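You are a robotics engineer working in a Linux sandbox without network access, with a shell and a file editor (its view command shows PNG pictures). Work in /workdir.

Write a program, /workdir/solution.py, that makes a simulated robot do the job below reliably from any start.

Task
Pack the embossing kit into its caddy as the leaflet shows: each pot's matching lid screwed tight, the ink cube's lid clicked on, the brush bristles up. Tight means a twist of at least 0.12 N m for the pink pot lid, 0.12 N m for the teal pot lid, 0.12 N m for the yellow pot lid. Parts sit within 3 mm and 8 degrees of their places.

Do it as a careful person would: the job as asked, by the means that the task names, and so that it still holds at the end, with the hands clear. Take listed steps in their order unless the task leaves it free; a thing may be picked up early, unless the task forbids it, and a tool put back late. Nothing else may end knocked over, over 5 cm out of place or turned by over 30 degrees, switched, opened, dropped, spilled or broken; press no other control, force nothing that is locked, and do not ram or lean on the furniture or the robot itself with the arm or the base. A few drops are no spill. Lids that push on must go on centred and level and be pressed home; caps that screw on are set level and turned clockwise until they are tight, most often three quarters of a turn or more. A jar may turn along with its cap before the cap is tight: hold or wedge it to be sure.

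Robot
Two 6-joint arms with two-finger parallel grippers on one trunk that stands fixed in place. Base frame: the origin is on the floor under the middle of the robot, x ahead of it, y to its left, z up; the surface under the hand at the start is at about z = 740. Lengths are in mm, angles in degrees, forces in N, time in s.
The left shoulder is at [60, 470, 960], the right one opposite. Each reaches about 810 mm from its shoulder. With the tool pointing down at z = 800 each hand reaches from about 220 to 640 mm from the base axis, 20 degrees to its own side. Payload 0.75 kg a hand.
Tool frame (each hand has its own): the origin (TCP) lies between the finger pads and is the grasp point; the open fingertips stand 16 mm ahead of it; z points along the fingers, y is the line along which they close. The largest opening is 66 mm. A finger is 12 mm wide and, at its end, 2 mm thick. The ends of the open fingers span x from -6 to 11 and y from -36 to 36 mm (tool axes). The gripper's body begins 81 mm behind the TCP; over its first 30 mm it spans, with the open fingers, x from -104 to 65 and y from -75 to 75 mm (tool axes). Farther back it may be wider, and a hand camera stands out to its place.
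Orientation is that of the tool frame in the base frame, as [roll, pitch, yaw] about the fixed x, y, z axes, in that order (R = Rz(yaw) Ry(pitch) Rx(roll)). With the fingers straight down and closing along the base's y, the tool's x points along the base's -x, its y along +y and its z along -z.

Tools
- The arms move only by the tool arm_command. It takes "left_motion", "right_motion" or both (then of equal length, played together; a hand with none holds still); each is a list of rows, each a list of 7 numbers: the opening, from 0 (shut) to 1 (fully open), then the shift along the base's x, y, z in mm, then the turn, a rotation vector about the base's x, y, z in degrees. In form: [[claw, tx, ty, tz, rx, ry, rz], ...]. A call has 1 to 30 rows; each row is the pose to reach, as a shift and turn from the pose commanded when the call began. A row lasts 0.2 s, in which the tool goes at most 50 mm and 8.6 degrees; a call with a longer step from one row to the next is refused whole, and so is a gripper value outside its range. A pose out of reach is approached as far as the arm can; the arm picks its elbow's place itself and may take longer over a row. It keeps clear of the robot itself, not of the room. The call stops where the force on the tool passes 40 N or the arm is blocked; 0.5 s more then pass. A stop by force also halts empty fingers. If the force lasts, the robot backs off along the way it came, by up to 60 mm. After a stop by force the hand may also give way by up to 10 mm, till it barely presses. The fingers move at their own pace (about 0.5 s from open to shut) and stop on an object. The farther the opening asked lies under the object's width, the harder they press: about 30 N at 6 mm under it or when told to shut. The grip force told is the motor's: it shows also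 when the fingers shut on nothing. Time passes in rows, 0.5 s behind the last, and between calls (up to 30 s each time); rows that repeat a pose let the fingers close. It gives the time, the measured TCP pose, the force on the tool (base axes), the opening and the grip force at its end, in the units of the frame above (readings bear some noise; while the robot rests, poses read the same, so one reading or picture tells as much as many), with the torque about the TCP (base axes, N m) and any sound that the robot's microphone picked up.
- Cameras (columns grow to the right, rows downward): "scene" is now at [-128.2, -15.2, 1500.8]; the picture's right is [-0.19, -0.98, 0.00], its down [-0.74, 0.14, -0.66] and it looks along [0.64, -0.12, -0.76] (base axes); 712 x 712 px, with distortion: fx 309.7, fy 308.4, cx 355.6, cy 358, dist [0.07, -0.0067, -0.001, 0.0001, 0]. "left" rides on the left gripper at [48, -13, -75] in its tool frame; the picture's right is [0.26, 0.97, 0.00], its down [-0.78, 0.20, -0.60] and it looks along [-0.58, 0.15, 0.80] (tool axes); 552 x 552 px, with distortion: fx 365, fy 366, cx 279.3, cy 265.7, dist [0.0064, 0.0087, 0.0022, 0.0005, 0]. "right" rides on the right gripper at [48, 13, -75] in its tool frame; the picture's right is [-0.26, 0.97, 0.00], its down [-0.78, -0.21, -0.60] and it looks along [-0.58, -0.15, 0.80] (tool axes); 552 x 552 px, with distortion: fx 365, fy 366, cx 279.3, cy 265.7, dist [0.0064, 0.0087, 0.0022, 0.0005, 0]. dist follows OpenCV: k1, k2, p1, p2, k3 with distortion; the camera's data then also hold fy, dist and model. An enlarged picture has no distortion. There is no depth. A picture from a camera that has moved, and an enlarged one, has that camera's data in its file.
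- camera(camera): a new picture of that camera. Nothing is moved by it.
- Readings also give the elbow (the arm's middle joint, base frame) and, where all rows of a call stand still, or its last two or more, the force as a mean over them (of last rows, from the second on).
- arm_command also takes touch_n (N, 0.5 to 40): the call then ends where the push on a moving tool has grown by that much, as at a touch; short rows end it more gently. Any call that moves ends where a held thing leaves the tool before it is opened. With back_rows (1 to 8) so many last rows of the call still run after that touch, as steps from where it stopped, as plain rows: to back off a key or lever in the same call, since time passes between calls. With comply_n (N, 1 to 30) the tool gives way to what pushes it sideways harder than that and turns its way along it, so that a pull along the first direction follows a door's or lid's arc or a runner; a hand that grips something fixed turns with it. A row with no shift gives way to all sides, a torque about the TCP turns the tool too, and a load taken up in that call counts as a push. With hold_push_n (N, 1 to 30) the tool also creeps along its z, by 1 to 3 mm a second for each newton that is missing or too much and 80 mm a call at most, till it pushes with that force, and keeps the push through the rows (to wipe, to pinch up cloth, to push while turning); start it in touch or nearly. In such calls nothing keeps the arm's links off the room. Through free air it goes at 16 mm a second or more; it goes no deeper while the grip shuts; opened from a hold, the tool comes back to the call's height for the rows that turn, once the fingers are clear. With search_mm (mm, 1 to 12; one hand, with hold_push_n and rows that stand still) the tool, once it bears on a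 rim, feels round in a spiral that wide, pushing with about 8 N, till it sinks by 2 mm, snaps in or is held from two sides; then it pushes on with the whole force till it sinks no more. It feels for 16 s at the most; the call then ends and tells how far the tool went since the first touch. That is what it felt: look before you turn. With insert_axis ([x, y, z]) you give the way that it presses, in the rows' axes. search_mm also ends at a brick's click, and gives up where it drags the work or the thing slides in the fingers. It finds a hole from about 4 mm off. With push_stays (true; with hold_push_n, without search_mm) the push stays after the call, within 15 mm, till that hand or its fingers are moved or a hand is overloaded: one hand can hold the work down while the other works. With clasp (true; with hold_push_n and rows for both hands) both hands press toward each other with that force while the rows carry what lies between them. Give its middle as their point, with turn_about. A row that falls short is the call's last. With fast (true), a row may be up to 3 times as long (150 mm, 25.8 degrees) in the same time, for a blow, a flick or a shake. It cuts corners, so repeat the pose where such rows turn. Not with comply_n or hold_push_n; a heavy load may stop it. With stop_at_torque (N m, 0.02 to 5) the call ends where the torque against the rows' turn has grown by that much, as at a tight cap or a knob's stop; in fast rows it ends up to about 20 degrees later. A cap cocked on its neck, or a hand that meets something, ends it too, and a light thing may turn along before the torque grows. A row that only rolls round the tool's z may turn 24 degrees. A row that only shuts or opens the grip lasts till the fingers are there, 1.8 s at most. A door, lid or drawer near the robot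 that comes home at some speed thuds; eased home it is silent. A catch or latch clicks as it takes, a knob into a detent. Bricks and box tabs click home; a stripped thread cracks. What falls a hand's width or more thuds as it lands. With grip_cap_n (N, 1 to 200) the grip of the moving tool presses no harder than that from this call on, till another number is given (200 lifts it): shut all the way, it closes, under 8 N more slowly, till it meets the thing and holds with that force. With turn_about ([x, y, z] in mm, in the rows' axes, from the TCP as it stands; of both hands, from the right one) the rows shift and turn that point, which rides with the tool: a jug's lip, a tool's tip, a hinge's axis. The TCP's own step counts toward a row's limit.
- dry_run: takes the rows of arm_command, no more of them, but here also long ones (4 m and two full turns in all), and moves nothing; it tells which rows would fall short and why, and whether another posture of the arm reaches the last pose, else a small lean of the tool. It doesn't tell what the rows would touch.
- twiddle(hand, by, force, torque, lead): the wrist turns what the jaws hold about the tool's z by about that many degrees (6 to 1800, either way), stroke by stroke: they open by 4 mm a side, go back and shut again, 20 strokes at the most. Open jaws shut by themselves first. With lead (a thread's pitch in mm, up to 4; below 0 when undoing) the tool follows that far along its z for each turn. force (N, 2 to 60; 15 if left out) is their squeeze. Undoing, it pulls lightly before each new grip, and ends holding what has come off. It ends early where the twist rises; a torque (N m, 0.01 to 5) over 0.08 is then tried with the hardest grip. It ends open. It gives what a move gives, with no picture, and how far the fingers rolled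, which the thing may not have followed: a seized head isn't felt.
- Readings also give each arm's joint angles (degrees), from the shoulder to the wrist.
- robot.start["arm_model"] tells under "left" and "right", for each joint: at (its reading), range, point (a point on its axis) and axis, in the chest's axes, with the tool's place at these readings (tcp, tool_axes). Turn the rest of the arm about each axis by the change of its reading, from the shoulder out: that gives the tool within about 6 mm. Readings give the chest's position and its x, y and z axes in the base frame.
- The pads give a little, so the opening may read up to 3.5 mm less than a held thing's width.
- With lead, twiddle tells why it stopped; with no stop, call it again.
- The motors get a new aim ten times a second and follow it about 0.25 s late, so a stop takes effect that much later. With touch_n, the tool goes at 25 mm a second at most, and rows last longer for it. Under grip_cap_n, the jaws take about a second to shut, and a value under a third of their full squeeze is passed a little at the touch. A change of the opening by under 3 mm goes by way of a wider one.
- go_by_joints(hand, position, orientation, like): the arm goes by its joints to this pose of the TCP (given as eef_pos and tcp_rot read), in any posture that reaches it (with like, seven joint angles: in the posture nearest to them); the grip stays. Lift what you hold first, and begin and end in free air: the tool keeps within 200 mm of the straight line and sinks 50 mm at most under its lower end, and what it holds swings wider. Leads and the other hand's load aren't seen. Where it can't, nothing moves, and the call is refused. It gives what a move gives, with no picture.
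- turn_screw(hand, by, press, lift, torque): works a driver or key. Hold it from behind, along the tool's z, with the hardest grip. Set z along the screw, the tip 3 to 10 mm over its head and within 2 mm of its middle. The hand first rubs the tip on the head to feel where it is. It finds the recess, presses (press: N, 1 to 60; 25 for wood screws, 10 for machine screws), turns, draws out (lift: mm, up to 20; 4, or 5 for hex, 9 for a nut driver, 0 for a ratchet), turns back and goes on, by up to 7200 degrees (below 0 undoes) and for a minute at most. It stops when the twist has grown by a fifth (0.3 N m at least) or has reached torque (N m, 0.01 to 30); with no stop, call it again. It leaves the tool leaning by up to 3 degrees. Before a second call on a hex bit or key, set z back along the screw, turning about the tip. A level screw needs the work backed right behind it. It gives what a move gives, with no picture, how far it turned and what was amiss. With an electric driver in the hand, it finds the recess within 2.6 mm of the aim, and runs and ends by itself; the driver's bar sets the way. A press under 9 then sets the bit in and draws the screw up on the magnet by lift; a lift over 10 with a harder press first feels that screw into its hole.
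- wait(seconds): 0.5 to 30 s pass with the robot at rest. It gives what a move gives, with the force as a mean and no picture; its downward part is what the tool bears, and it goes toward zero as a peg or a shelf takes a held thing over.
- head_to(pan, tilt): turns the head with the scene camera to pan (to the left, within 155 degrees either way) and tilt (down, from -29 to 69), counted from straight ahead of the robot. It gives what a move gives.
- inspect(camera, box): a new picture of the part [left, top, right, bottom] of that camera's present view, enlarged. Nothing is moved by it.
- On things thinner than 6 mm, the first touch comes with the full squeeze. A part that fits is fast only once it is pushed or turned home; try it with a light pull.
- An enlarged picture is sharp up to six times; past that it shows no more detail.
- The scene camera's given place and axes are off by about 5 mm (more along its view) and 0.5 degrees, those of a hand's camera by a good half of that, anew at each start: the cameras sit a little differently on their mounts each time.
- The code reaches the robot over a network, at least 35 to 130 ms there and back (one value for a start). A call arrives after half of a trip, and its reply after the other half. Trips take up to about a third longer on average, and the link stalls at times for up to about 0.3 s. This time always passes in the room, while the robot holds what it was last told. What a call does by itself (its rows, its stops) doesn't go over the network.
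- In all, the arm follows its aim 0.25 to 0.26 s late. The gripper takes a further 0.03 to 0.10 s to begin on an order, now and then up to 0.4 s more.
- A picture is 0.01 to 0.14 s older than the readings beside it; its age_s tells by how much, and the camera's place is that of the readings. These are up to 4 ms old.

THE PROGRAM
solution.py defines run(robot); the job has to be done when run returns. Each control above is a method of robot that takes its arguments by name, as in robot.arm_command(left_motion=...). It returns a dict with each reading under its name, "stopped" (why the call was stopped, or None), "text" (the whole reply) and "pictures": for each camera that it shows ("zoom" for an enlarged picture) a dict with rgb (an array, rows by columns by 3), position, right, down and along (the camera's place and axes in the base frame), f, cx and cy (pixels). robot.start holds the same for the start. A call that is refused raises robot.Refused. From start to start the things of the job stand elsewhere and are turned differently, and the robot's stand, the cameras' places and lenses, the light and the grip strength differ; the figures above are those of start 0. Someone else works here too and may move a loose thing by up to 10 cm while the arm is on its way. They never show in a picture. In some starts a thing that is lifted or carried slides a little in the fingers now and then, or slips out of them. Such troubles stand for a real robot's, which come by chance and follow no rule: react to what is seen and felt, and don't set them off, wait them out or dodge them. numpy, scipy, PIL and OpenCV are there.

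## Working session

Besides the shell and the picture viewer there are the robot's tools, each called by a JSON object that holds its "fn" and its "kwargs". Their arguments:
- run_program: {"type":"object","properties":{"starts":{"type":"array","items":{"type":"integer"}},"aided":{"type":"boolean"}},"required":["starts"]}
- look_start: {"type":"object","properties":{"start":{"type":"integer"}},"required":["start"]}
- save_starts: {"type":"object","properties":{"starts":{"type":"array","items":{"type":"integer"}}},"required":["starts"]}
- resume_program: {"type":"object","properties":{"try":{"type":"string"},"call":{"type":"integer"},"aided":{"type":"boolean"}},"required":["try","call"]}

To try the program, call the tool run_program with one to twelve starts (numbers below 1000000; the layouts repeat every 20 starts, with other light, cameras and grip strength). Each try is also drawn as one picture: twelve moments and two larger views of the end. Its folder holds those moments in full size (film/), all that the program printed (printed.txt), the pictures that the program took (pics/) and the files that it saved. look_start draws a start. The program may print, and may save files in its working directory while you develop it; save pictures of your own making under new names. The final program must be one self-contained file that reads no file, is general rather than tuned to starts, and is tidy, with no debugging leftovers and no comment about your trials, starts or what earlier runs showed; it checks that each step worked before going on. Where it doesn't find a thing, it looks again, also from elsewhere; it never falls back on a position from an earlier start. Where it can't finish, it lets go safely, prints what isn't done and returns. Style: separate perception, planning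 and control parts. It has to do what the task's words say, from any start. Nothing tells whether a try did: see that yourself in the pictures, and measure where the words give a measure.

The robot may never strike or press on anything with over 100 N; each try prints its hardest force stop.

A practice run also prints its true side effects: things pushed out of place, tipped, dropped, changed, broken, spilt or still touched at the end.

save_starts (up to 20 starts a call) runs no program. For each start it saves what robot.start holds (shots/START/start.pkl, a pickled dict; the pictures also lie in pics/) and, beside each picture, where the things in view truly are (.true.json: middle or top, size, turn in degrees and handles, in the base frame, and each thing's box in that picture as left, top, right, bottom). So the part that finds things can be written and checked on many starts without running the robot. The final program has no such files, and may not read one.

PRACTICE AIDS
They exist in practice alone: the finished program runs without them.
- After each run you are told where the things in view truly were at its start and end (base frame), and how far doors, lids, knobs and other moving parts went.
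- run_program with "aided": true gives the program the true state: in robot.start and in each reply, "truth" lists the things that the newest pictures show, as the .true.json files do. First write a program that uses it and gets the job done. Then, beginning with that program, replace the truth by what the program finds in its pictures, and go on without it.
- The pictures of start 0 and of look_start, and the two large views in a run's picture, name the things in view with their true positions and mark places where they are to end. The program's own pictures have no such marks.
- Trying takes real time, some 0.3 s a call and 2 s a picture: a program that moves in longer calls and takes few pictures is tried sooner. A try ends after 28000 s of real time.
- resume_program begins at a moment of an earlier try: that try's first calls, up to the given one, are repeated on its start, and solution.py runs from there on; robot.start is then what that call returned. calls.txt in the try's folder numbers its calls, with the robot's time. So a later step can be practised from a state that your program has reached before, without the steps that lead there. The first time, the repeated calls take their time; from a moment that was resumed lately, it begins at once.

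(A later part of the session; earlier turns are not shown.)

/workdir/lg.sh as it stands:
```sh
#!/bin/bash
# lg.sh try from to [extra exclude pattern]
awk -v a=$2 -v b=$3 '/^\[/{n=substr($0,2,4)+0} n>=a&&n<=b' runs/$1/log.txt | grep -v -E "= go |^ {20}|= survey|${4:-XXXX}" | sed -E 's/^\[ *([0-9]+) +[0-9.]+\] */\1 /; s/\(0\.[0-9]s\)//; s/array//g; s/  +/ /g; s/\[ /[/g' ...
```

```bash
cd /workdir && W=150 ./lg.sh 028_start8 0 9999 "home_in|= lower|= grip|calibrate|come_down|grasp_on|hover|>>" | sed -E 's/the force on the tool passed.*/FORCE/; s/ shown [0-9.]+ doubt [0-9.]+//' | head -330
```

```text
0 STEP
32 STEP
54 STEP
58 carry pink pot
58 pick left Hold(pink pot,left,pitch -20,cost 0.8)
61 !! measure the pink pot is not where it was
61 STEP
66 carry pink pot
66 pick left Hold(pink pot,left,pitch -30,cost 1.3)
69 = measure pink pot sup 0.81 like 0.64 at [386.5 -119.5 773.2] lean 0.0 ERR [0.8 0.4 0.1] tilt 0 
76 put left None
78 = measure caddy sup 0.96 like 0.86 at [493. -52.5 759.5] lean 0.0 yaw -90.1 TRUE (([502., -54., 760.]), -90.0, 0) 
93 = let_go true (([536., 18., 780.]), -129.0, 0) in caddy [-70.53 29.77 20. ] 
93 STEP
100 carry teal pot
100 pick left Hold(teal pot,left,pitch -40,cost 2.6)
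102 = measure teal pot sup 0.76 like 0.63 at [394.4 279.3 773.5] lean 0.1 ERR [0.2 0.9 0.3] tilt 0 
116 put left None
119 STEP
119 carry_on left
125 put left None
128 STEP
128 carry_on left
134 put left None
137 STEP
137 carry_on left
143 put left <[351.5 68.4 773. ] lean 0>
157 = let_go true (([357., 64., 773.]), 78.0, 0) in caddy [-113.4 -150. 13. ] 
157 STEP
163 carry teal pot
163 pick right Hold(teal pot,right,pitch -20,cost 0.5)
166 = measure teal pot sup 0.80 like 0.61 at [349.8 67.6 773.2] lean 0.0 ERR [-1. 1.4 -0. ] tilt 0 
176 put right None
178 = measure caddy sup 0.89 like 0.83 at [496.3 -50.1 760.1] lean 0.2 yaw -90.8 TRUE (([505., -52., 760.]), -91.0, 0) 
190 = let_go true (([533., -50., 780.]), 70.0, 0) in caddy [0.44 32.01 20. ] 
190 STEP
197 carry yellow pot
197 pick left Hold(yellow pot,left,pitch 0,cost 0.0)
199 = measure yellow pot sup 0.84 like 0.56 at [548.9 276.2 773.1] lean 0.0 ERR [1.7 2.3 0.2] tilt 0 
208 put left <[351.3 8.4 773. ] lean 0>
222 = let_go true (([361., 5., 773.]), 8.0, 0) in caddy [-51.55 -140.92 13. ] 
222 STEP
229 carry yellow pot
229 pick right Hold(yellow pot,right,pitch -10,cost 0.2)
232 = measure yellow pot sup 0.85 like 0.53 at [352.9 8.2 773.2] lean 0.0 ERR [-1.5 0.5 -0. ] tilt 0 
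240 put right None
242 = measure caddy sup 0.89 like 0.70 at [492.2 -47.3 760.1] lean 0.0 yaw -90.6 TRUE (([501., -49., 760.]), -91.0, 0) 
257 = let_go true (([532., -120., 780.]), -21.0, 0) in caddy [70.45 32.23 20. ] 
257 STEP
263 carry pink lid
263 pick right Hold(pink lid,right,pitch -30,cost 1.6)
265 = measure pink lid sup 0.92 like 0.94 at [492.2 -195.8 755.2] lean 0.0 ERR [0.4 -1.6 0.2] tilt 0 
274 put right None
276 = measure pink pot sup 0.86 like 0.44 at [524.4 22.9 780.3] lean 0.1 ERR [0.9 1.1 0.3] tilt 0 
287 = press 4.0 at [524.1 22.7 798.8] F [-7.2 -7.2 7.7] M [0.28 -0.38 0.01] q [46. 60. 43. -0. 48. 2.] 
290 = let_go true (([532., 21., 805.]), -64.0, 0) in caddy [-70.53 29.77 45. ] rel 293.0 turned 0 
290 STEP
297 fasten pink lid
297 screw_on left pink lid Stroke(left pitch -30 angle 45)
300 = measure pink lid sup 0.92 like 0.88 at [523.9 22.5 804.8] lean 0.9 ERR [1.4 0.8 -0.2] tilt 0 
308 = press 10.0 at [523.7 23.7 812.2] F [12.3 -12.3 13.6] M [-0.11 -0.23 0.03] q [-43. 50. 60. -2. 40. 3.] 
309 = press 10.0 at [523.1 25.2 812.1] F [-12. 8.6 10.3] M [-0.2 -0.4 0.16] q [-36. 61. 40. -27. 63. 63.] 
311 = let_go true (([532., 21., 804.]), -104.0, 0) in caddy [-70.53 29.77 44. ] rel 333.0 turned 35 
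313 = measure pink lid sup 0.93 like 0.91 at [523.4 22.7 804.3] lean 0.4 ERR [0.3 0.8 0.3] tilt 0 
320 = press 10.0 at [523.2 23.3 811.8] F [14.4 -13.5 12.8] M [-0.16 -0.2 -0.02] q [-44. 51. 59. -0. 41. 2.] 
321 = press 10.0 at [522.4 24.9 811.4] F [-11.7 7.9 11. ] M [-0.11 -0.46 0.17] q [-37. 61. 39. -26. 64. 62.] 
323 = let_go true (([531., 22., 804.]), -144.0, 0) in caddy [-71.51 28.76 44. ] rel 12.0 turned 70 
325 = measure pink lid sup 0.92 like 0.91 at [523. 22.9 804. ] lean 0.4 ERR [1.4 1.8 -0. ] tilt 0 
331 = press 10.0 at [523.2 23.7 811.8] F [2.2 -3.2 13. ] M [-0.3 -0.43 0.01] q [-43. 51. 59. -1. 41. 2.] 
332 = press 10.0 at [522.1 25.5 811.3] F [-12.1 9.5 10.6] M [-0.12 -0.52 0.2 ] q [-37. 61. 39. -26. 65. 62.] 
334 = let_go true (([531., 22., 804.]), -178.0, 0) in caddy [-70. 31. 44.] rel 45.0 turned 105 
336 = measure pink lid sup 0.92 like 0.91 at [522.9 23.1 804. ] lean 0.8 ERR [-0.2 -0.2 0. ] tilt 0 
347 = press 10.0 at [523. 23.9 811.2] F [6. -6.2 14.3] M [-0.17 -0.16 0.03] q [-44. 51. 58. -0. 42. 2.] 
348 = press 10.0 at [521.9 27.4 810.9] F [-12.1 9.1 10.4] M [-0.14 -0.5 0.15] q [-37. 61. 39. -26. 65. 63.] 
350 = let_go true (([531., 22., 803.]), 147.0, 0) in caddy [-70. 31. 43.] rel 80.0 turned 140 
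352 = measure pink lid sup 0.92 like 0.93 at [522.8 23.6 803.2] lean 0.9 ERR [-0.5 -0.1 0.2] tilt 0 
359 = press 10.0 at [521.9 25.5 811.2] F [-2.8 3.4 12.5] M [-0.44 -0.22 0.05] q [-44. 50. 60. -0. 40. 2.] 
360 = press 10.0 at [521.3 26.8 810.9] F [-4.4 1.7 9.9] M [-0.13 -0.41 0.15] q [-37. 60. 41. -26. 63. 62.] 
362 = let_go true (([530., 24., 803.]), 110.0, 0) in caddy [-71. 31. 43.] rel 116.0 turned 175 
364 = measure pink lid sup 0.92 like 0.95 at [522. 24.5 802.5] lean 1.0 ERR [0.1 -0.8 -0.5] tilt 0 
372 = press 10.0 at [522.7 24.9 810.3] F [9.8 -10.7 14.2] M [-0.16 -0.35 0.01] q [-43. 50. 61. -2. 38. 4.] 
373 = press 10.0 at [521.6 25.1 810.4] F [-11.5 7.6 10.7] M [-0.13 -0.43 0.17] q [-36. 60. 42. -28. 62. 64.] 
375 = let_go true (([529., 24., 803.]), 66.0, 0) in caddy [-71. 30. 43.] rel 159.0 turned 210 
377 = measure pink lid sup 0.95 like 0.95 at [521.4 25. 802.5] lean 0.4 ERR [0.5 0.5 -0.5] tilt 0 
384 = press 10.0 at [520.8 25.6 810.4] F [12.8 -13.1 14.2] M [-0.11 -0.23 -0.04] q [-43. 50. 62. -1. 38. 3.] 
385 = press 10.0 at [520.6 26.2 809.9] F [-12.5 7. 10.8] M [-0.15 -0.35 0.19] q [-37. 59. 43. -27. 61. 63.] 
387 = let_go true (([529., 24., 802.]), 22.0, 0) in caddy [-71. 30. 42.] rel 202.0 turned 245 
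389 = measure pink lid sup 0.93 like 0.97 at [521.1 25.4 802.6] lean 0.3 ERR [0.6 0.7 0.6] tilt 0 
397 = press 10.0 at [521.4 26.5 810. ] F [13.5 -13.1 13. ] M [-0.13 -0.25 0.07] q [-43. 50. 61. -1. 39. 3.] 
398 = press 10.0 at [520.6 28.4 809.6] F [-11.4 7.1 10. ] M [-0.15 -0.46 0.19] q [-36. 60. 42. -27. 63. 64.] 
400 = let_go true (([529., 24., 802.]), -14.0, 0) in caddy [-70. 30. 42.] rel 239.0 turned 280 
402 = measure pink lid sup 0.92 like 0.97 at [520.8 25.9 802.2] lean 0.4 ERR [-0.5 0.7 0.2] tilt 0 
410 = press 10.0 at [520.9 26.4 809.3] F [11.9 -13.2 14.9] M [-0.01 -0.13 -0.01] q [-43. 50. 62. -1. 38. 3.] 
411 = press 10.0 at [520.8 26.4 809.3] F [-11.4 5.9 11.6] M [-0.12 -0.37 0.21] q [-36. 59. 43. -27. 61. 64.] 
413 = let_go true (([529., 24., 802.]), -58.0, 0) in caddy [-70. 31. 42.] rel 282.0 turned 315 
415 = measure pink lid sup 0.93 like 0.99 at [520.6 26.1 801.9] lean 0.5 ERR [-0.3 -0.3 -0.1] tilt 0 
425 = press 23.0 at [517.5 29.6 809.3] F [11.3 -11.1 25.7] M [-0.46 -0.47 0.02] q [-44. 49. 62. -0. 40. 2.] 
426 = press 23.0 at [515.7 34.3 808.9] F [-6.5 4.7 20.6] M [-0.08 -0.58 0.12] q [-36. 59. 44. -26. 63. 64.] 
428 = let_go true (([525., 27., 801.]), -88.0, 0) in caddy [-69.47 31.22 41. ] rel 310.0 turned 350 
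430 = measure pink lid sup 0.90 like 0.99 at [518.3 27.8 799.9] lean 0.9 ERR [-2.2 -2.4 -1.1] tilt 0 
439 = press 23.0 at [515.9 30.9 808.6] F [18.6 -18.5 24.8] M [-0.45 -0.24 0.05] q [-44. 49. 63. 0. 39. 2.] 
440 = press 23.0 at [509.7 33.9 808.3] F [-15.8 10.9 23.1] M [-0.12 -0.61 0.18] q [-37. 58. 45. -26. 64. 64.] 
442 = let_go true (([517., 35., 801.]), -132.0, 0) in caddy [-70.98 30.5 41. ] rel 358.0 turned 385 
444 = measure pink lid sup 0.90 like 1.00 at [508.1 37. 802. ] lean 0.6 ERR [-8.1 -9.8 1. ] tilt 0 
452 = press 23.0 at [505.9 40.7 808.6] F [16.4 -14.5 25.2] M [-0.44 -0.38 0.06] q [-43. 46. 68. -1. 37. 3.] 
453 = press 23.0 at [503.1 48.2 808.1] F [-13.6 12.2 22.7] M [-0.02 -0.62 0.15] q [-36. 54. 54. -28. 60. 66.] 
455 = let_go true (([513., 37., 801.]), -148.0, 0) in caddy [-69.49 30.68 41. ] rel 11.0 turned 420 
457 = measure pink lid sup 0.91 like 1.00 at [505.8 37.7 800. ] lean 0.9 ERR [-1.3 -2. -0.9] tilt 0 
465 = press 23.0 at [504.1 40.2 808.3] F [14.7 -14.1 25.4] M [-0.37 -0.33 0.06] q [-44. 46. 68. 0. 37. 1.] 
466 = press 23.0 at [500.2 49.1 808.1] F [-14.6 12.5 23.7] M [-0.03 -0.58 0.18] q [-36. 53. 54. -26. 60. 66.] 
468 = let_go true (([510., 39., 801.]), -164.0, 0) in caddy [-68.49 30.63 41. ] rel 15.0 turned 455 
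470 = measure pink lid sup 0.90 like 1.00 at [503.6 39.8 799.4] lean 0.8 ERR [-3.6 -1.8 -1.6] tilt 0 
476 = press 23.0 at [500.9 41.6 808.2] F [16.6 -17.3 26. ] M [-0.37 -0.33 0.02] q [-44. 45. 70. -0. 36. 2.] 
477 = press 23.0 at [497.5 49.9 808. ] F [-13.8 13.2 23.2] M [0.03 -0.65 0.2 ] q [-36. 53. 55. -27. 60. 67.] 
479 = let_go true (([508., 42., 801.]), -177.0, 0) in caddy [-69.44 31.68 41. ] rel 16.0 turned 490 
481 = measure pink lid sup 0.90 like 0.99 at [501.4 41.8 798.9] lean 1.8 ERR [-2.6 -2.9 -2.1] tilt 0 
487 STEP
494 fasten pink lid
494 screw_on left pink lid Stroke(left pitch -20 angle 60)
497 = measure pink lid sup 0.90 like 0.99 at [498.8 43.9 801.4] lean 1.4 ERR [0.4 -1.4 0.4] tilt 0 
504 = press 23.0 at [497.6 45.4 808.4] F [20. -19.2 26.2] M [0.02 -0.01 0.01] q [-44. 50. 58. 0. 52. 2.] 
505 = press 23.0 at [498. 53.6 807.9] F [-13.8 13.6 22.7] M [0.02 -0.41 0.14] q [-38. 61. 37. -18. 76. 71.] 
507 = let_go true (([507., 42., 801.]), 156.0, 0) in caddy [-69.49 30.68 41. ] rel 17.0 turned 540 
509 = measure pink lid sup 0.88 like 0.99 at [498.1 44.1 801.4] lean 0.2 ERR [-0.7 -0.3 0.4] tilt 0 
517 = press 25.0 at [495.6 46.8 808.7] F [7.1 -6.2 27. ] M [-0.42 -0.31 0.07] q [-44. 50. 58. 1. 53. 1.] 
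518 = press 25.0 at [494.4 55.4 808.1] F [-15.6 14.5 23.1] M [-0.03 -0.65 0.11] q [-39. 57. 44. -16. 71. 61.] 
518 = meets_torque False 
520 = let_go true (([506., 43., 801.]), 142.0, 0) in caddy [-69.49 30.68 41. ] rel 19.0 turned 540 
520 !! screw_on the pink lid does not feel tight
520 STEP
525 fasten pink lid
525 screw_on left pink lid Stroke(left pitch -20 angle 60)
528 = measure pink lid sup 0.89 like 0.97 at [497.1 45.3 801. ] lean 1.2 ERR [-0. -0.6 0. ] tilt 0 
535 = press 23.0 at [495.6 46.4 808.5] F [13.6 -13.7 23.4] M [-0.33 -0.43 0.01] q [-44. 50. 59. 0. 52. 2.] 
536 = press 23.0 at [496.4 53.9 808. ] F [-17.4 15.1 22.2] M [-0.05 -0.45 0.16] q [-38. 60. 38. -18. 75. 71.] 
538 = let_go true (([505., 45., 801.]), 107.0, 0) in caddy [-69.44 31.68 41. ] rel 19.0 turned 470 
540 = measure pink lid sup 0.91 like 0.91 at [496.4 46.5 800.7] lean 0.2 ERR [-1.8 -1.4 -0.3] tilt 0 
546 = press 23.0 at [495. 47.4 808.6] F [20.2 -20.2 25.9] M [-0.06 -0.09 -0.06] q [-44. 49. 60. -0. 52. 2.] 
547 = press 23.0 at [495.2 53.9 808. ] F [12. -5.3 27. ] M [0.36 -0.04 -0.02] q [-38. 60. 39. -18. 75. 71.] 
549 = let_go true (([504., 46., 801.]), 78.0, 0) in caddy [-70.44 31.73 41. ] rel 20.0 turned 520 
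551 = measure pink lid sup 0.93 like 0.89 at [495.9 47.2 801. ] lean 0.2 ERR [-0.3 -1.2 0. ] tilt 0 
558 = press 23.0 at [494.1 48.2 808.4] F [21. -21.4 24.7] M [-0.18 -0.11 -0.02] q [-44. 49. 60. 1. 52. 1.] 
559 = press 23.0 at [489.8 53.2 807.8] F [-13.8 10.9 23.9] M [-0.05 -0.49 0.13] q [-41. 51. 56. -12. 59. 40.] 
561 = let_go true (([501., 49., 801.]), 69.0, 0) in caddy [-71.49 30.78 41. ] rel 23.0 turned 540 
563 = measure pink lid sup 0.94 like 0.87 at [493.5 49.2 799.5] lean 0.5 ERR [-0.6 -2.1 -1.5] tilt 0 
570 = press 25.0 at [491.8 50.7 807.9] F [19.5 -19.5 27.3] M [-0.23 -0.17 0. ] q [-44. 49. 61. 1. 52. 1.] 
571 !! press stopped in row 8 (left hand): the torque grew by the amount asked; the commanded pose is now the measured one
571 = meets_torque True 
574 = let_go true (([497., 51., 801.]), 68.0, 0) in caddy [-70.54 29.73 41. ] rel 23.0 turned 540 
574 STEP
579 carry teal lid
579 pick right Hold(teal lid,right,pitch -20,cost 0.9)
581 = measure teal lid sup 0.97 like 1.00 at [467.3 -284.6 754.9] lean 0.0 ERR [0.3 -3.5 -0.2] tilt 0 
592 put right None
594 = measure teal pot sup 0.86 like 0.23 at [494.2 -17.2 780. ] lean 1.2 ERR [1.2 -0.8 -0. ] tilt 0 
602 = press 4.0 at [495. -16.2 798.2] F [-1.3 -3. 7.3] M [0.25 -0.29 0.01] q [45. 53. 53. 3. 53. -6.] 
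605 = let_go true (([503., -19., 805.]), -86.0, 0) in caddy [-0.32 32.06 45. ] rel 160.0 turned 0 
605 STEP
612 fasten teal lid
612 screw_on right teal lid Stroke(right pitch -20 angle 50)
615 = measure teal lid sup 0.83 like 0.80 at [494.9 -16.7 804.2] lean 0.2 ERR [0.5 0. -0.8] tilt 0 
622 = press 10.0 at [493.4 -17.1 811.6] F [-1.3 -3.7 13.7] M [0.4 -0.13 0.01] q [46. 54. 49. -0. 58. 0.] 
623 = press 10.0 at [489.7 -17.6 811.5] F [-13.6 -16.7 9.1] M [0.45 -0.12 0.1 ] q [51. 64. 31. -17. 76. 59.] 
625 = let_go true (([502., -20., 804.]), -120.0, 0) in caddy [0.62 31.01 44. ] rel 191.0 turned 40 
627 = measure teal lid sup 0.84 like 0.83 at [495. -17.4 803.3] lean 0.3 ERR [0. 0. -0.7] tilt 0 
633 = press 10.0 at [494.3 -17.5 811.1] F [4.8 4.4 13.1] M [0.02 0.1 0.01] q [45. 54. 49. 1. 58. -0.] 
634 = press 10.0 at [489.5 -18.6 810.9] F [-13.8 -17.4 9. ] M [0.46 -0.15 0.07] q [51. 63. 32. -16. 76. 59.] 
636 = let_go true (([502., -20., 804.]), -152.0, 0) in caddy [0.62 31.01 44. ] rel 222.0 turned 80 
638 = measure teal lid sup 0.83 like 0.85 at [494.5 -17.5 803.2] lean 0.3 ERR [-0.6 -0.5 -0.8] tilt 0 
644 = press 10.0 at [494.3 -17.4 810.7] F [14.5 12.9 15.4] M [-0.05 0.18 0.02] q [45. 53. 51. 1. 56. -0.] 
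645 = press 10.0 at [492. -18.7 810.5] F [-14.1 -15.8 9. ] M [0.4 -0.31 0.13] q [50. 62. 34. -16. 74. 59.] 
647 = let_go true (([502., -20., 804.]), 164.0, 0) in caddy [0.62 31.01 44. ] rel 266.0 turned 120 
649 = measure teal lid sup 0.83 like 0.83 at [494.5 -17.6 802.7] lean 0.7 ERR [-0.5 -0. -1.3] tilt 0 
656 = press 10.0 at [494.5 -17.7 810.7] F [13.5 11.2 14.4] M [-0.15 0.23 0.05] q [45. 53. 51. 1. 56. -0.] 
657 = press 10.0 at [491.7 -18.9 810.4] F [-13.2 -16.7 9.7] M [0.33 -0.29 0.1 ] q [50. 63. 32. -16. 75. 58.] 
659 = let_go true (([501., -20., 803.]), 128.0, 0) in caddy [0.57 30.01 43. ] rel 300.0 turned 160 
661 = measure teal lid sup 0.82 like 0.82 at [494.2 -17.9 802.5] lean 0.3 ERR [-0.4 0.7 -0.5] tilt 0 
670 = press 10.0 at [494. -17.5 810.3] F [-3.7 -5.1 12.3] M [0.33 -0.29 0.03] q [45. 55. 48. 1. 59. -0.] 
671 = press 10.0 at [488.8 -18.4 810.2] F [-14.1 -16.5 9.8] M [0.43 -0.16 0.14] q [50. 64. 30. -16. 77. 58.] 
673 = let_go true (([501., -20., 803.]), 101.0, 0) in caddy [0.57 30.01 43. ] rel 326.0 turned 200 
675 = measure teal lid sup 0.79 like 0.81 at [494.1 -18. 802.3] lean 1.2 ERR [-0.4 0.9 -0.7] tilt 0 
681 = press 10.0 at [494.1 -17.9 809.6] F [17. 15.7 14.3] M [-0.06 0.15 0.07] q [45. 54. 49. 1. 58. -0.] 
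682 = press 10.0 at [489.4 -18.8 809.9] F [-12. -15.3 9.8] M [0.45 -0.12 0.11] q [50. 64. 31. -16. 77. 58.] 
684 = let_go true (([501., -20., 803.]), 67.0, 0) in caddy [0.57 30.01 43. ] rel 0.0 turned 240 
686 = measure teal lid sup 0.81 like 0.83 at [493.9 -17.8 802.4] lean 0.3 ERR [-0.8 0.7 -0.6] tilt 0 
693 = press 10.0 at [493.5 -18.5 810. ] F [-8.6 -9. 10.9] M [0.39 -0.18 0.03] q [45. 54. 50. 1. 57. -0.] 
694 = press 10.0 at [489. -18.9 809.6] F [-13.4 -16.4 10.1] M [0.4 -0.07 0.1 ] q [51. 63. 33. -16. 75. 59.] 
696 = let_go true (([501., -20., 803.]), 37.0, 0) in caddy [-0.37 31.06 43. ] rel 28.0 turned 280 
698 = measure teal lid sup 0.80 like 0.85 at [493.9 -18. 802.1] lean 0.2 ERR [0.6 -0. -0.9] tilt 0 
705 = press 10.0 at [493.4 -18.7 809.3] F [1.2 0.3 12.2] M [0. -0.11 0.03] q [45. 54. 49. 1. 58. -0.] 
706 = press 10.0 at [488. -19.3 809.5] F [-9.6 -10.1 10.3] M [0.44 -0.11 0.11] q [50. 64. 31. -15. 77. 58.] 
708 = let_go true (([501., -21., 802.]), 5.0, 0) in caddy [0.62 31.01 42. ] rel 59.0 turned 320 
710 = measure teal lid sup 0.81 like 0.82 at [493.5 -18.2 801.2] lean 2.8 ERR [-0.5 -0.4 -0.8] tilt 0 
716 !! press stopped in row 6 (right hand): FORCE
716 STEP
724 fasten teal lid
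724 screw_on right teal lid Stroke(right pitch -20 angle 50)
727 = measure teal lid sup 0.79 like 0.87 at [493.4 -18.4 802.5] lean 0.2 ERR [-0.4 0.9 0.5] tilt 0 
733 = press 23.0 at [490.9 -20.6 809.2] F [8.5 8.5 24.6] M [0.36 -0.36 -0.02] q [45. 53. 52. 1. 56. -0.] 
734 = press 23.0 at [486.3 -22.5 808.4] F [1. 0.5 23.6] M [0.37 0.07 0.01] q [50. 61. 37. -15. 73. 59.] 
736 = let_go true (([498., -24., 802.]), -34.0, 0) in caddy [0.62 31.01 42. ] rel 96.0 turned 360 
738 = measure teal lid sup 0.80 like 0.82 at [491.6 -20.8 799.6] lean 0.5 ERR [1.7 -1.9 -2.4] tilt 0 
746 !! press stopped in row 6 (right hand): FORCE
746 STEP
754 fasten teal lid
754 screw_on right teal lid Stroke(right pitch -20 angle 60)
757 = measure teal lid sup 0.78 like 0.91 at [487.8 -24. 801.3] lean 0.3 ERR [0.5 1.1 -0.6] tilt 0 
765 = press 23.0 at [485.6 -25.5 809. ] F [14.4 14.4 25.6] M [0.17 -0.36 0.06] q [45. 50. 57. 1. 53. -1.] 
766 = press 23.0 at [480.6 -25.4 808.2] F [-11.9 -15.5 19.2] M [0.6 -0.25 0.14] q [51. 61. 37. -17. 75. 69.] 
768 = let_go true (([495., -27., 802.]), -77.0, 0) in caddy [0.08 31.02 42. ] rel 137.0 turned 410 
770 = measure teal lid sup 0.78 like 0.86 at [487.7 -24.8 801. ] lean 0.3 ERR [0.7 -0.1 -1. ] tilt 0 
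776 = press 23.0 at [485.5 -25.1 808.6] F [21.3 22.1 25.5] M [0.21 -0.14 0.03] q [45. 50. 57. 1. 53. -0.] 
777 = press 23.0 at [481.5 -27.2 807.7] F [-12.5 -14.8 19.8] M [0.67 -0.22 0.16] q [51. 61. 36. -17. 76. 69.] 
779 = let_go true (([492., -31., 801.]), -128.0, 0) in caddy [1.08 30.98 41. ] rel 186.0 turned 460 
781 = measure teal lid sup 0.84 like 0.85 at [486. -27. 798.9] lean 0.6 ERR [1.1 -1.8 -2. ] tilt 0 
787 = press 23.0 at [483.8 -28.7 807.9] F [16.6 16.5 24.9] M [-0.07 -0.1 0.03] q [45. 50. 58. 1. 53. -1.] 
788 = press 23.0 at [480.1 -33.3 807.3] F [-10.4 -15.8 21.8] M [0.38 -0.25 0.11] q [51. 60. 39. -18. 75. 70.] 
790 = let_go true (([487., -36., 801.]), -180.0, 0) in caddy [0.54 31. 41. ] rel 235.0 turned 510 
792 = measure teal lid sup 0.67 like 0.84 at [484.4 -28.8 796.8] lean 9.5 ERR [1.2 -1.7 -4.2] tilt 0 
792 !! screw_on the teal lid is askew
792 STEP
797 fasten teal lid
797 screw_on right teal lid Stroke(right pitch -10 angle 65)
800 = measure teal lid sup 0.88 like 0.90 at [479. -33.3 800.1] lean 0.3 ERR [0.1 -0.1 -0.9] tilt 0 
809 = press 23.0 at [478.4 -34. 807.5] F [14.1 13. 24.1] M [0.24 -0.26 0.02] q [45. 56. 45. 3. 68. -6.] 
810 = press 23.0 at [475.4 -36.2 807.2] F [-12.9 -16. 21. ] M [0.39 -0.1 0.16] q [47. 58. 41. -4. 73. 37.] 
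812 = let_go true (([487., -37., 801.]), 155.0, 0) in caddy [0.54 31. 41. ] rel 244.0 turned 540 
814 = measure teal lid sup 0.93 like 0.90 at [479.1 -34.4 800.3] lean 0.2 ERR [0.5 0.1 -0.7] tilt 0 
822 !! press stopped in row 6 (right hand): FORCE
822 STEP
830 fasten teal lid
830 screw_on right teal lid Stroke(right pitch -10 angle 70)
833 = measure teal lid sup 0.93 like 0.91 at [478.4 -34.3 799.9] lean 0.1 ERR [0.3 0.2 -1.1] tilt 0 
842 !! press stopped in row 7 (right hand): FORCE
842 STEP
850 fasten teal lid
850 screw_on right teal lid Stroke(right pitch -10 angle 65)
853 = measure teal lid sup 0.90 like 0.90 at [478.6 -34. 800.4] lean 0.0 ERR [1. -0.6 -0.6] tilt 0 
859 !! press stopped in row 7 (right hand): FORCE
859 STEP
867 fasten teal lid
867 screw_on right teal lid Stroke(right pitch -10 angle 70)
870 = measure teal lid sup 0.93 like 0.91 at [478.2 -34.2 800. ] lean 0.0 ERR [1.2 -0. -0.9] tilt 0 
876 !! press stopped in row 7 (right hand): FORCE
876 STEP
884 fasten teal lid
884 screw_on right teal lid Stroke(right pitch -10 angle 65)
887 = measure teal lid sup 0.93 like 0.90 at [478.1 -33.7 800.3] lean 0.1 ERR [0.7 -0.1 -0.7] tilt 0 
894 = press 25.0 at [478.9 -33.2 807. ] F [16.1 15.5 28.2] M [0.17 -0.1 0.01] q [45. 57. 43. 2. 70. -6.] 
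895 !! press stopped in row 25 (right hand): the torque grew by the amount asked; the commanded pose is now the measured one
895 = meets_torque True 
898 = let_go true (([486., -36., 801.]), 130.0, 0) in caddy [-0.46 31.01 41. ] rel 250.0 turned 540 
898 STEP
903 carry yellow lid
903 pick right Hold(yellow lid,right,pitch 0,cost 0.2)
905 = measure yellow lid sup 0.85 like 1.00 at [394.3 -242.2 754.9] lean 0.0 ERR [-0.5 -2.3 -0.2] tilt 0 
918 put right None
920 = measure yellow pot sup 0.78 like 0.42 at [479.3 -104.4 780.1] lean 0.5 ERR [0.1 0.2 0.1] tilt 0 
930 = press 4.0 at [480. -103.7 798. ] F [9. 7.9 11.1] M [-0.31 0.2 -0.01] q [40. 53. 52. 1. 75. -6.] 
933 = let_go true (([488., -107., 805.]), -146.0, 0) in caddy [70.57 31.77 45. ] rel 127.0 turned 0 
933 STEP
939 fasten yellow lid
939 screw_on right yellow lid Stroke(right pitch 0 angle 280)
942 = measure yellow lid sup 0.95 like 1.00 at [479.3 -103.7 804. ] lean 0.0 ERR [-0.4 -1.2 -1. ] tilt 0 
950 = press 10.0 at [480. -103.2 810.9] F [0.3 -0.5 13.5] M [0.3 -0.29 -0.02] q [40. 51. 53. 1. 76. -141.] 
952 = press 10.0 at [478.6 -104.2 808.8] F [-8.6 -8.9 11.6] M [0.24 -0.35 0.04] q [40. 51. 53. 1. 76. 139.] 
954 = let_go true (([487., -106., 802.]), -65.0, 0) in caddy [69.55 30.79 42. ] rel 41.0 turned 270 
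958 = measure yellow lid sup 0.90 like 1.00 at [478.7 -103.5 802.4] lean 0.8 ERR [0.2 -0.4 0.4] tilt 0 
965 = press 23.0 at [478.1 -103.9 808.2] F [7.1 5.2 24.1] M [0.42 -0.44 0. ] q [40. 50. 55. 1. 74. -141.] 
967 = press 23.0 at [476.5 -103.3 806.9] F [16.5 14.8 26.6] M [-0.2 0.02 0.28] q [40. 50. 56. 2. 73. 138.] 
969 = let_go true (([487., -107., 801.]), 24.0, 0) in caddy [70.55 30.77 41. ] rel 217.0 turned 540 
973 = measure yellow lid sup 0.88 like 0.99 at [478.1 -104.8 800.9] lean 0.1 ERR [0.7 -0.4 -0.1] tilt 0 
981 = press 25.0 at [478.4 -104.6 806.7] F [14.6 12.5 29.5] M [0.11 -0.11 0.04] q [40. 52. 53. 2. 75. -141.] 
982 !! press stopped in row 8 (right hand): the torque grew by the amount asked; the commanded pose is now the measured one
982 = meets_torque True 
985 = let_go true (([487., -107., 801.]), 22.0, 0) in caddy [70.55 30.77 41. ] rel 217.0 turned 540 
985 STEP
990 carry ink cube
990 pick left Hold(ink cube,left,pitch -10,cost 1.2)
992 = measure ink cube sup 0.74 like 0.30 at [441.1 211.2 763.2] lean 0.1 ERR [1.1 -0.3 0.1] tilt 0 
1000 put left None
1002 = measure caddy sup 0.84 like 0.93 at [446.1 -35.2 759.8] lean 0.1 yaw -88.6 TRUE (([455., -37., 760.]), -89.0, 0) 
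1019 = let_go true (([422., -3., 770.]), 1.0, 0) in caddy [-35.59 -33.38 10. ] 
1019 STEP
1024 carry ink cube lid
1024 pick right Hold(ink cube lid,right,pitch -10,cost 0.4)
1026 = measure ink cube lid sup 0.99 like 0.84 at [569.2 -363.4 754.9] lean 0.0 ERR [0.8 -2.6 0.1] tilt 0 
1033 put right None
1035 = measure ink cube sup 0.79 like 0.65 at [413.3 -0.7 778.2] lean 0.1 ERR [-0.4 -0.2 8.2] tilt 0 
1046 = press 4.0 at [411.5 -2.2 782.3] F [2.9 2.7 5.8] M [0.02 0.06 0. ] q [50. 54. 54. 8. 65. -45.] 
1049 = let_go true (([422., -3., 785.]), -89.0, 0) in caddy [-36.59 -33.37 25. ] rel 90.0 turned 0 
1049 STEP
1056 carry ink cube
1056 pick right Hold(ink cube,right,pitch -110,cost 2.3)
1057 !! go stopped in row 20 (right hand): FORCE
1057 STEP
1063 carry ink cube
1063 pick right Hold(ink cube,right,pitch -110,cost 2.3)
1064 !! go stopped in row 19 (right hand): FORCE
1064 STEP
1070 carry ink cube
1070 pick right Hold(ink cube,right,pitch -110,cost 2.3)
1071 !! go stopped in row 19 (right hand): FORCE
1071 STEP
1077 carry ink cube
1077 pick right Hold(ink cube,right,pitch -110,cost 2.3)
1078 !! go stopped in row 19 (right hand): FORCE
1078 STEP
1084 carry ink cube
1084 pick right Hold(ink cube,right,pitch -110,cost 2.3)
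1085 !! go stopped in row 19 (right hand): FORCE
1085 STEP
1091 carry ink cube
1091 pick right Hold(ink cube,right,pitch -110,cost 2.3)
1092 !! go stopped in row 19 (right hand): FORCE
1092 STEP
1098 carry ink cube
1098 pick right Hold(ink cube,right,pitch -110,cost 2.3)
1099 !! go stopped in row 19 (right hand): FORCE
1099 STEP
1105 carry ink cube
1105 pick right Hold(ink cube,right,pitch -110,cost 2.3)
1106 !! go stopped in row 19 (right hand): FORCE
1106 STEP
1112 carry ink cube
1112 pick right Hold(ink cube,right,pitch -110,cost 2.3)
1113 !! go stopped in row 19 (right hand): FORCE
1113 STEP
1119 carry ink cube
1119 pick right Hold(ink cube,right,pitch -110,cost 2.3)
```

```bash
cd /workdir && W=210 ./lg.sh 028_start8 116 137 | head -30; W=230 ./lg.sh 028_start8 1033 1058; grep -A12 '^\[1056' runs/028_start8/log.txt | grep -E "cube|caddy"; cat t3.py
```

```text
116 = grasp_on change [0.7 0. -1.9 0.7 -0.1 -0.6] sup [0.5, 0.44, 0.2, 0.19, 0.41, 0.33, 0.32] at [393.2 277.5 793.2] lean 1.0 ERR [2.1 -0.2 1.1] tilt 0 
116 put left None
119 !! grasp_on the teal pot is not to be made out in the hand
119 STEP
119 carry_on left
125 = grasp_on change [0.3 0. 0. -0. 0.1 -0. ] sup [0.56, 0.47, 0.2, 0.31, 0.4, 0.41, 0.37] at [394.3 275.9 799.7] lean 0.3 ERR [1.7 -0.2 1.6] tilt 0 
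125 put left None
128 !! grasp_on the teal pot is not to be made out in the hand
128 STEP
128 carry_on left
134 = grasp_on change [0.3 -0. -0. -0.1 0.2 0.1] sup [0.55, 0.43, 0.21, 0.32, 0.36, 0.4, 0.36] at [394.5 276.4 798.8] lean 0.6 ERR [2.2 0. 1.6] tilt 0 
134 put left None
137 !! grasp_on the teal pot is not to be made out in the hand
137 STEP
137 carry_on left
1033 = grasp_on change [-0.5 -0. 0.8 -0.3 -1.3 0. ] sup [0.9, 0.9, 0.42, 0.9, 0.9, 0.9, 0.9] at [569.3 -364. 774. ] lean 1.4 ERR [1.3 -2.5 0.1] tilt 0 
1033 put right None
1035 = grasp_on change [0.1 -0.1 0. 0.2 1.9 -0.1] sup [0.79, 0.78, 0.79, 0.78, 0.78, 0.79, 0.79] at [414.5 0.7 881.5] lean 2.2 ERR [-0.9 0.8 0.5] tilt 2 
1035 = measure ink cube sup 0.79 like 0.65 shown 0.72 doubt 0.00 at [413.3 -0.7 778.2] lean 0.1 ERR [-0.4 -0.2 8.2] tilt 0 
1035 hover right <[413.3 -0.7 792. ] lean 0> <[413.8 0.7 796.3] lean 172> 17
1037 = grasp_on change [-0.1 -0.1 0.2 0.1 -0.2 0.1] sup [0.78, 0.78, 0.43, 0.78, 0.78, 0.78, 0.78] at [414.1 -1.2 809.7] lean 0.4 ERR [-0.9 0.6 0.7] tilt 0 
1039 = lower (12,) left 12.4 miss [0.18 0.86 12.41] turn [0.1 -0.1 0.2] F [-1.8 -1.4 1.9] 
1043 = home_in miss [0.22 -0.67 11.26] 
1045 = lower () left -1.3 miss [-1.07 -1.3 -1.3 ] turn [-0.6 0.1 0. ] F [-8.2 -10.7 2.2] 
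1046 = press 4.0 at [411.5 -2.2 782.3] F [2.9 2.7 5.8] M [0.02 0.06 0. ] q [50. 54. 54. 8. 65. -45.] 
1048 = grip gap 53.2 force 0.1 
1049 = let_go true (([422., -3., 785.]), -89.0, 0) in caddy [-36.59 -33.37 25. ] rel 90.0 turned 0 
1049 STEP
1056 carry ink cube
1056 pick right Hold(ink cube,right,pitch -110,cost 2.3)
1057 >> ['stopped in row 20 (right hand): the force on the tool passed its limit at 40 N (the readings are from after the stop); the commanded pose is now the measured one']
1057 !! go stopped in row 20 (right hand): the force on the tool passed its limit at 40 N (the readings are from after the stop); the commanded pose is now the measured one
1057 STEP
                    caddy              at [447.5 -36.2 760. ] lean 0.0 yaw -88.8 TRUE (array([456., -39., 760.]), -89.0, 0)
                    ink cube           at [ 618.3 -750.6  759.5] lean 90.0 ERR [753.6 188.7 -10.2] tilt 0
                    ink cube lid       at [420.6  -0.8 777. ] lean 0.0 ERR [ 0.7  7.2 -8. ] tilt 0
[1056 1770.5] carry  ink cube
[1056 1770.5]   pick right Hold(ink cube,right,pitch -110,cost 2.3)
                    caddy              at [447.5 -36.2 760. ] lean 0.1 yaw -88.8 TRUE (array([456., -39., 760.]), -89.0, 0)
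"""offline planning test on the worlds that t4.py found"""
import sys; ARG=sys.argv[1:]; sys.argv=['x']
exec(open('t4.py').read().split("if __name__")[0])
def world_of(s):
    w=World()
    for t,f in zip(w.things,pickle.load(open(f'/tmp/w{s}.pkl','rb')).values()): t.frame=f
    return w,[Reach(w,ArmModel(load(D[s])[0][2],h)) for h in('left','right')]
def pitch(g): return round(np.degrees(np.arctan2(g[2,0],-g[2,2])))
def plan(s):
    w,RS=world_of(s); t0=time.time(); o=[str([len([*r.lookouts(w.caddy.frame[:3,3],280)]) for r in RS])]
    for p in w.parts:
        o.append('|'+''.join(x[0] for x in p.name.split()))
        try:
            while p.frame is not None:
                hs=usable(all_holds(p,RS),p.frame,TAKING)
                if not hs: raise Setback('nohold')
                h,rest=route(w,RS,hs); o.append('%s%d(%.1f)'%(h.reach.model.side[0].upper(),pitch(h.grasp),h.cost)); r=h.reach
                a=r.posture(h,p.frame,TAKING)[1]; q=r.viewpoint(a,apply(p.frame,p.grip),66); r.path(r.parked,q,66); r.path(q,r.joints(raised(a,14)),66)
                p.frame=None; b=r.posture(h,w.place_of(p) if rest is None else rest,LEAVING)[1]
                q=r.viewpoint(b,apply(b@inverse(h.grasp),p.foot+Z*p.entry),p.width,h); r.path(r.joints(raised(a,24)),q,p.width,h); r.path(q,r.joints(raised(b,p.entry+10)),p.width,h)
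                p.frame=rest
        except Setback as e: o.append('FAIL '+str(e))
        p.frame=w.place_of(p)
        if p in w.lids:
            S=[(m,r.model.side[0],pitch(f),int(a)) for r in RS for m,_,f,a in r.strokes(p)]; o.append('s%s%d/%d'%max(S)[1:] if S else 'NOSTROKE')
    return ' '.join([s,*o,'%.0fs'%(time.time()-t0)])
if __name__=='__main__':
    with Pool(2) as p:
        for o in p.imap(plan,ARG or [str(s) for s in range(20,40)]): print(o,flush=True)
```

```bash
cd /workdir && W=150 ./lg.sh 029_start0 0 9999 "home_in|= lower|= grip|calibrate|come_down|grasp_on|^.{20,26}hover|>>|= press|STEP" | sed -E 's/the force on the tool passed.*/FORCE/; s/ shown [0-9.]+ doubt [0-9.]+//' | head -150
```

```text
60 carry pink pot
60 pick right Hold(pink pot,right,pitch -20,cost 0.7)
63 = measure pink pot sup 0.81 like 0.82 at [302.3 119.4 773.2] lean 0.0 ERR [1.1 -1.6 0.4] tilt 0 
72 put right None
74 = measure caddy sup 0.88 like 0.61 at [467.6 -124.6 759.9] lean 0.0 yaw 99.7 TRUE (([472., -134., 760.]), 99.0, 0) 
74 hover right <[448.9 -198.8 779.9] lean 0> <[449.3 -199.7 789.4] lean 160> 25
90 = let_go true (([452., -207., 780.]), -31.0, 0) in caddy [-69.13 30.19 20. ] 
96 carry teal pot
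96 pick right Hold(teal pot,right,pitch 0,cost 0.1)
98 = measure teal pot sup 0.75 like 0.15 at [300.2 -207.9 773.1] lean 0.0 ERR [0.9 0.3 0.1] tilt 0 
112 put right None
114 = measure caddy sup 0.92 like 0.59 at [467.8 -124.4 760.1] lean 0.0 yaw 99.4 TRUE (([471., -134., 760.]), 99.0, 0) 
114 hover right <[437.2 -129.5 780.1] lean 0> <[440.8 -126.6 787.9] lean 180> 25
128 = let_go true (([442., -139., 780.]), -40.0, 0) in caddy [-0.25 30.41 20. ] 
134 carry yellow pot
134 pick left Hold(yellow pot,left,pitch -50,cost 2.9)
136 = measure yellow pot sup 0.83 like 0.60 at [440.4 278.7 760.2] lean 90.0 ERR [-0.6 0.7 0.2] tilt 90 
146 put left None
149 = measure caddy sup 0.86 like 0.90 at [468.3 -123.9 760.1] lean 0.2 yaw 99.4 TRUE (([472., -134., 760.]), 99.0, 0) 
149 hover left <[426.3 -59.8 779.9] lean 0> <[426.8 -49.9 790.9] lean 128> 25
165 = let_go true (([430., -64., 780.]), -89.0, 0) in caddy [70.46 29.34 20. ] 
172 carry pink lid
172 pick right Hold(pink lid,right,pitch 0,cost 0.3)
174 = measure pink lid sup 0.97 like 1.00 at [357.3 -322.6 755.2] lean 0.0 ERR [-0.9 -1.7 0.2] tilt 0 
187 put right None
189 = measure pink pot sup 0.84 like 0.74 at [447.3 -192.9 781.7] lean 0.5 ERR [-0.7 0.4 1.7] tilt 0 
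189 hover right <[447.5 -193. 802.7] lean 1> <[449.7 -191. 810.6] lean 180> 19
205 = let_go true (([450., -201., 805.]), 107.0, 0) in caddy [-68.97 31.17 45. ] rel 221.0 turned 0 
211 fasten pink lid
211 screw_on right pink lid Stroke(right pitch 0 angle 280)
214 = measure pink lid sup 0.92 like 0.99 at [446.9 -191.8 804.8] lean 1.5 ERR [-0.5 -0.1 -0.1] tilt 0 
228 = let_go true (([449., -203., 803.]), -142.0, 0) in caddy [-70.79 32.47 43. ] rel 105.0 turned 270 
232 = measure pink lid sup 0.92 like 0.98 at [446.1 -193.1 803.1] lean 1.6 ERR [-0.4 -0.5 0.2] tilt 0 
244 = let_go true (([449., -204., 801.]), -2.0, 0) in caddy [-70.5 30.1 41. ] rel 306.0 turned 540 
248 = measure pink lid sup 0.93 like 0.98 at [445.7 -194.5 801.5] lean 1.7 ERR [-0.8 1.4 0.5] tilt 0 
257 !! press stopped in row 8 (right hand): the torque grew by the amount asked; the commanded pose is now the measured one
257 = meets_torque True 
260 = let_go true (([448., -204., 801.]), -6.0, 0) in caddy [-70.36 31.09 41. ] rel 309.0 turned 540 
265 carry teal lid
265 pick right Hold(teal lid,right,pitch 0,cost 0.1)
267 = measure teal lid sup 0.92 like 1.00 at [486.8 -428.6 754.9] lean 0.0 ERR [-0.5 1.2 0. ] tilt 0 
278 put right None
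280 = measure teal pot sup 0.79 like 0.40 at [434.8 -125.4 780.3] lean 2.8 ERR [-0.9 1.2 0.4] tilt 0 
280 hover right <[435.8 -125.2 801.3] lean 3> <[437.8 -122.6 810.8] lean 180> 19
293 = let_go true (([439., -134., 805.]), -127.0, 0) in caddy [0.21 30.26 45. ] rel 85.0 turned 0 
299 fasten teal lid
299 screw_on right teal lid Stroke(right pitch 0 angle 280)
302 = measure teal lid sup 0.81 like 0.95 at [434. -123.8 803.6] lean 1.2 ERR [0.8 1.8 -1.4] tilt 0 
317 = let_go true (([437., -136., 802.]), -25.0, 0) in caddy [-0.64 31.39 42. ] rel 341.0 turned 270 
321 = measure teal lid sup 0.87 like 0.95 at [432.9 -125.8 801.6] lean 0.3 ERR [-1.1 1. -0.3] tilt 0 
334 = let_go true (([436., -136., 801.]), 57.0, 0) in caddy [-0.64 31.39 41. ] rel 176.0 turned 540 
338 = measure teal lid sup 0.81 like 0.96 at [432. -126.6 800.1] lean 0.3 ERR [0. 0.6 -0.9] tilt 0 
347 !! press stopped in row 8 (right hand): the torque grew by the amount asked; the commanded pose is now the measured one
347 = meets_torque True 
350 = let_go true (([436., -136., 801.]), 56.0, 0) in caddy [-0.64 31.39 41. ] rel 176.0 turned 540 
355 carry yellow lid
355 pick left Hold(yellow lid,left,pitch -20,cost 0.9)
358 = measure yellow lid sup 0.98 like 1.00 at [490.4 31.4 755. ] lean 0.0 ERR [0.7 0. 0.1] tilt 0 
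364 put left None
366 = measure yellow pot sup 0.82 like 0.71 at [423.4 -57.1 780.5] lean 0.4 ERR [0.7 -0.3 0.6] tilt 0 
366 hover left <[423.6 -57.2 801.5] lean 0> <[422.6 -57. 812.3] lean 161> 19
385 = let_go true (([427., -66., 805.]), -17.0, 0) in caddy [69.93 30.56 45. ] rel 287.0 turned 0 
392 fasten yellow lid
392 screw_on right yellow lid Stroke(right pitch 0 angle 280)
395 = measure yellow lid sup 0.97 like 0.98 at [422.5 -56.8 804.3] lean 0.0 ERR [0.1 0.8 -0.7] tilt 0 
409 = let_go true (([426., -67., 802.]), 65.0, 0) in caddy [69.08 31.69 42. ] rel 202.0 turned 270 
413 = measure yellow lid sup 0.95 like 0.99 at [421.6 -57.4 802.7] lean 0.1 ERR [0.4 0.3 0.8] tilt 0 
422 = let_go true (([426., -68., 801.]), -152.0, 0) in caddy [69.08 31.69 41. ] rel 17.0 turned 540 
426 = measure yellow lid sup 0.93 like 0.98 at [421.7 -58.5 800.9] lean 0.1 ERR [-0.1 -0.6 -0. ] tilt 0 
435 !! press stopped in row 8 (right hand): the torque grew by the amount asked; the commanded pose is now the measured one
435 = meets_torque True 
438 = let_go true (([426., -68., 801.]), -154.0, 0) in caddy [69.08 31.69 41. ] rel 18.0 turned 540 
443 carry ink cube
443 pick right Hold(ink cube,right,pitch 0,cost 0.7)
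445 = measure ink cube sup 0.72 like 0.73 at [295.2 -48.8 763.2] lean 0.0 ERR [1.4 -1.1 0.2] tilt 0 
455 put right None
457 = measure caddy sup 0.96 like 0.72 at [463. -122.5 760.1] lean 0.2 yaw 98.7 TRUE (([467., -132., 760.]), 98.0, 0) 
457 hover right <[501. -153. 770.4] lean 0> <[503.6 -152.8 787.4] lean 180> 25
474 = let_go true (([504., -163., 770.]), -172.0, 0) in caddy [-35.85 -32.33 10. ] 
480 carry ink cube lid
480 pick right Hold(ink cube lid,right,pitch 10,cost 0.6)
482 = measure ink cube lid sup 0.99 like 0.95 at [339.1 -427.9 755.1] lean 0.0 ERR [0.1 1.8 0. ] tilt 0 
497 put right None
500 !! measure the ink cube is not where it was
500 carry_on right
506 put right None
509 = measure ink cube sup 0.52 like 0.92 at [499.7 -153.8 775. ] lean 0.5 ERR [-0.7 1.9 5. ] tilt 0 
509 hover right <[499.7 -153.9 788.8] lean 1> <[500.3 -147.2 793.5] lean 170> 17
522 = let_go true (([504., -163., 785.]), -172.0, 0) in caddy [-35.99 -33.32 25. ] rel 0.0 turned 0 
528 carry ink cube
528 pick right Hold(ink cube,right,pitch 20,cost 2.4)
530 !! measure the ink cube is not where it was
534 carry ink cube
534 pick right Hold(ink cube,right,pitch -60,cost 3.9)
535 !! go stopped in row 16 (right hand): FORCE
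541 carry ink cube
541 pick right Hold(ink cube,right,pitch 20,cost 2.4)
543 !! measure the ink cube is not where it was
547 carry ink cube
547 pick right Hold(ink cube,right,pitch -80,cost 1.1)
548 !! go stopped in row 16 (right hand): FORCE
554 carry ink cube
554 pick right Hold(ink cube,right,pitch 20,cost 2.4)
556 !! measure the ink cube is not where it was
560 carry ink cube
560 pick right Hold(ink cube,right,pitch 20,cost 2.4)
562 !! measure the ink cube is not where it was
566 carry ink cube
566 pick right Hold(ink cube,right,pitch -60,cost 5.1)
567 !! go stopped in row 17 (right hand): FORCE
573 carry ink cube
573 pick right Hold(ink cube,right,pitch -80,cost 1.1)
574 !! go stopped in row 16 (right hand): FORCE
580 hunt ink cube
622 !! hunt the ink cube is nowhere to be seen
626 carry brush
626 pick right Hold(brush,right,pitch -20,cost 0.8)
628 = measure brush sup 0.79 like 0.75 at [417.1 -440.1 802.8] lean 0.3 ERR [0.1 2.5 -0.3] tilt 0 
641 put right None
643 = measure caddy sup 0.94 like 0.85 at [463.2 -122.1 759.6] lean 0.1 yaw 98.8 TRUE (([466., -132., 760.]), 98.0, 0) 
643 hover right <[485.2 -47.9 805. ] lean 0> <[486.9 -47. 831.6] lean 162> 25
659 = let_go true (([489., -58., 805.]), 49.0, 0) in caddy [70.08 -33.07 45. ] 
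666 put_back left
666 put_back right
```

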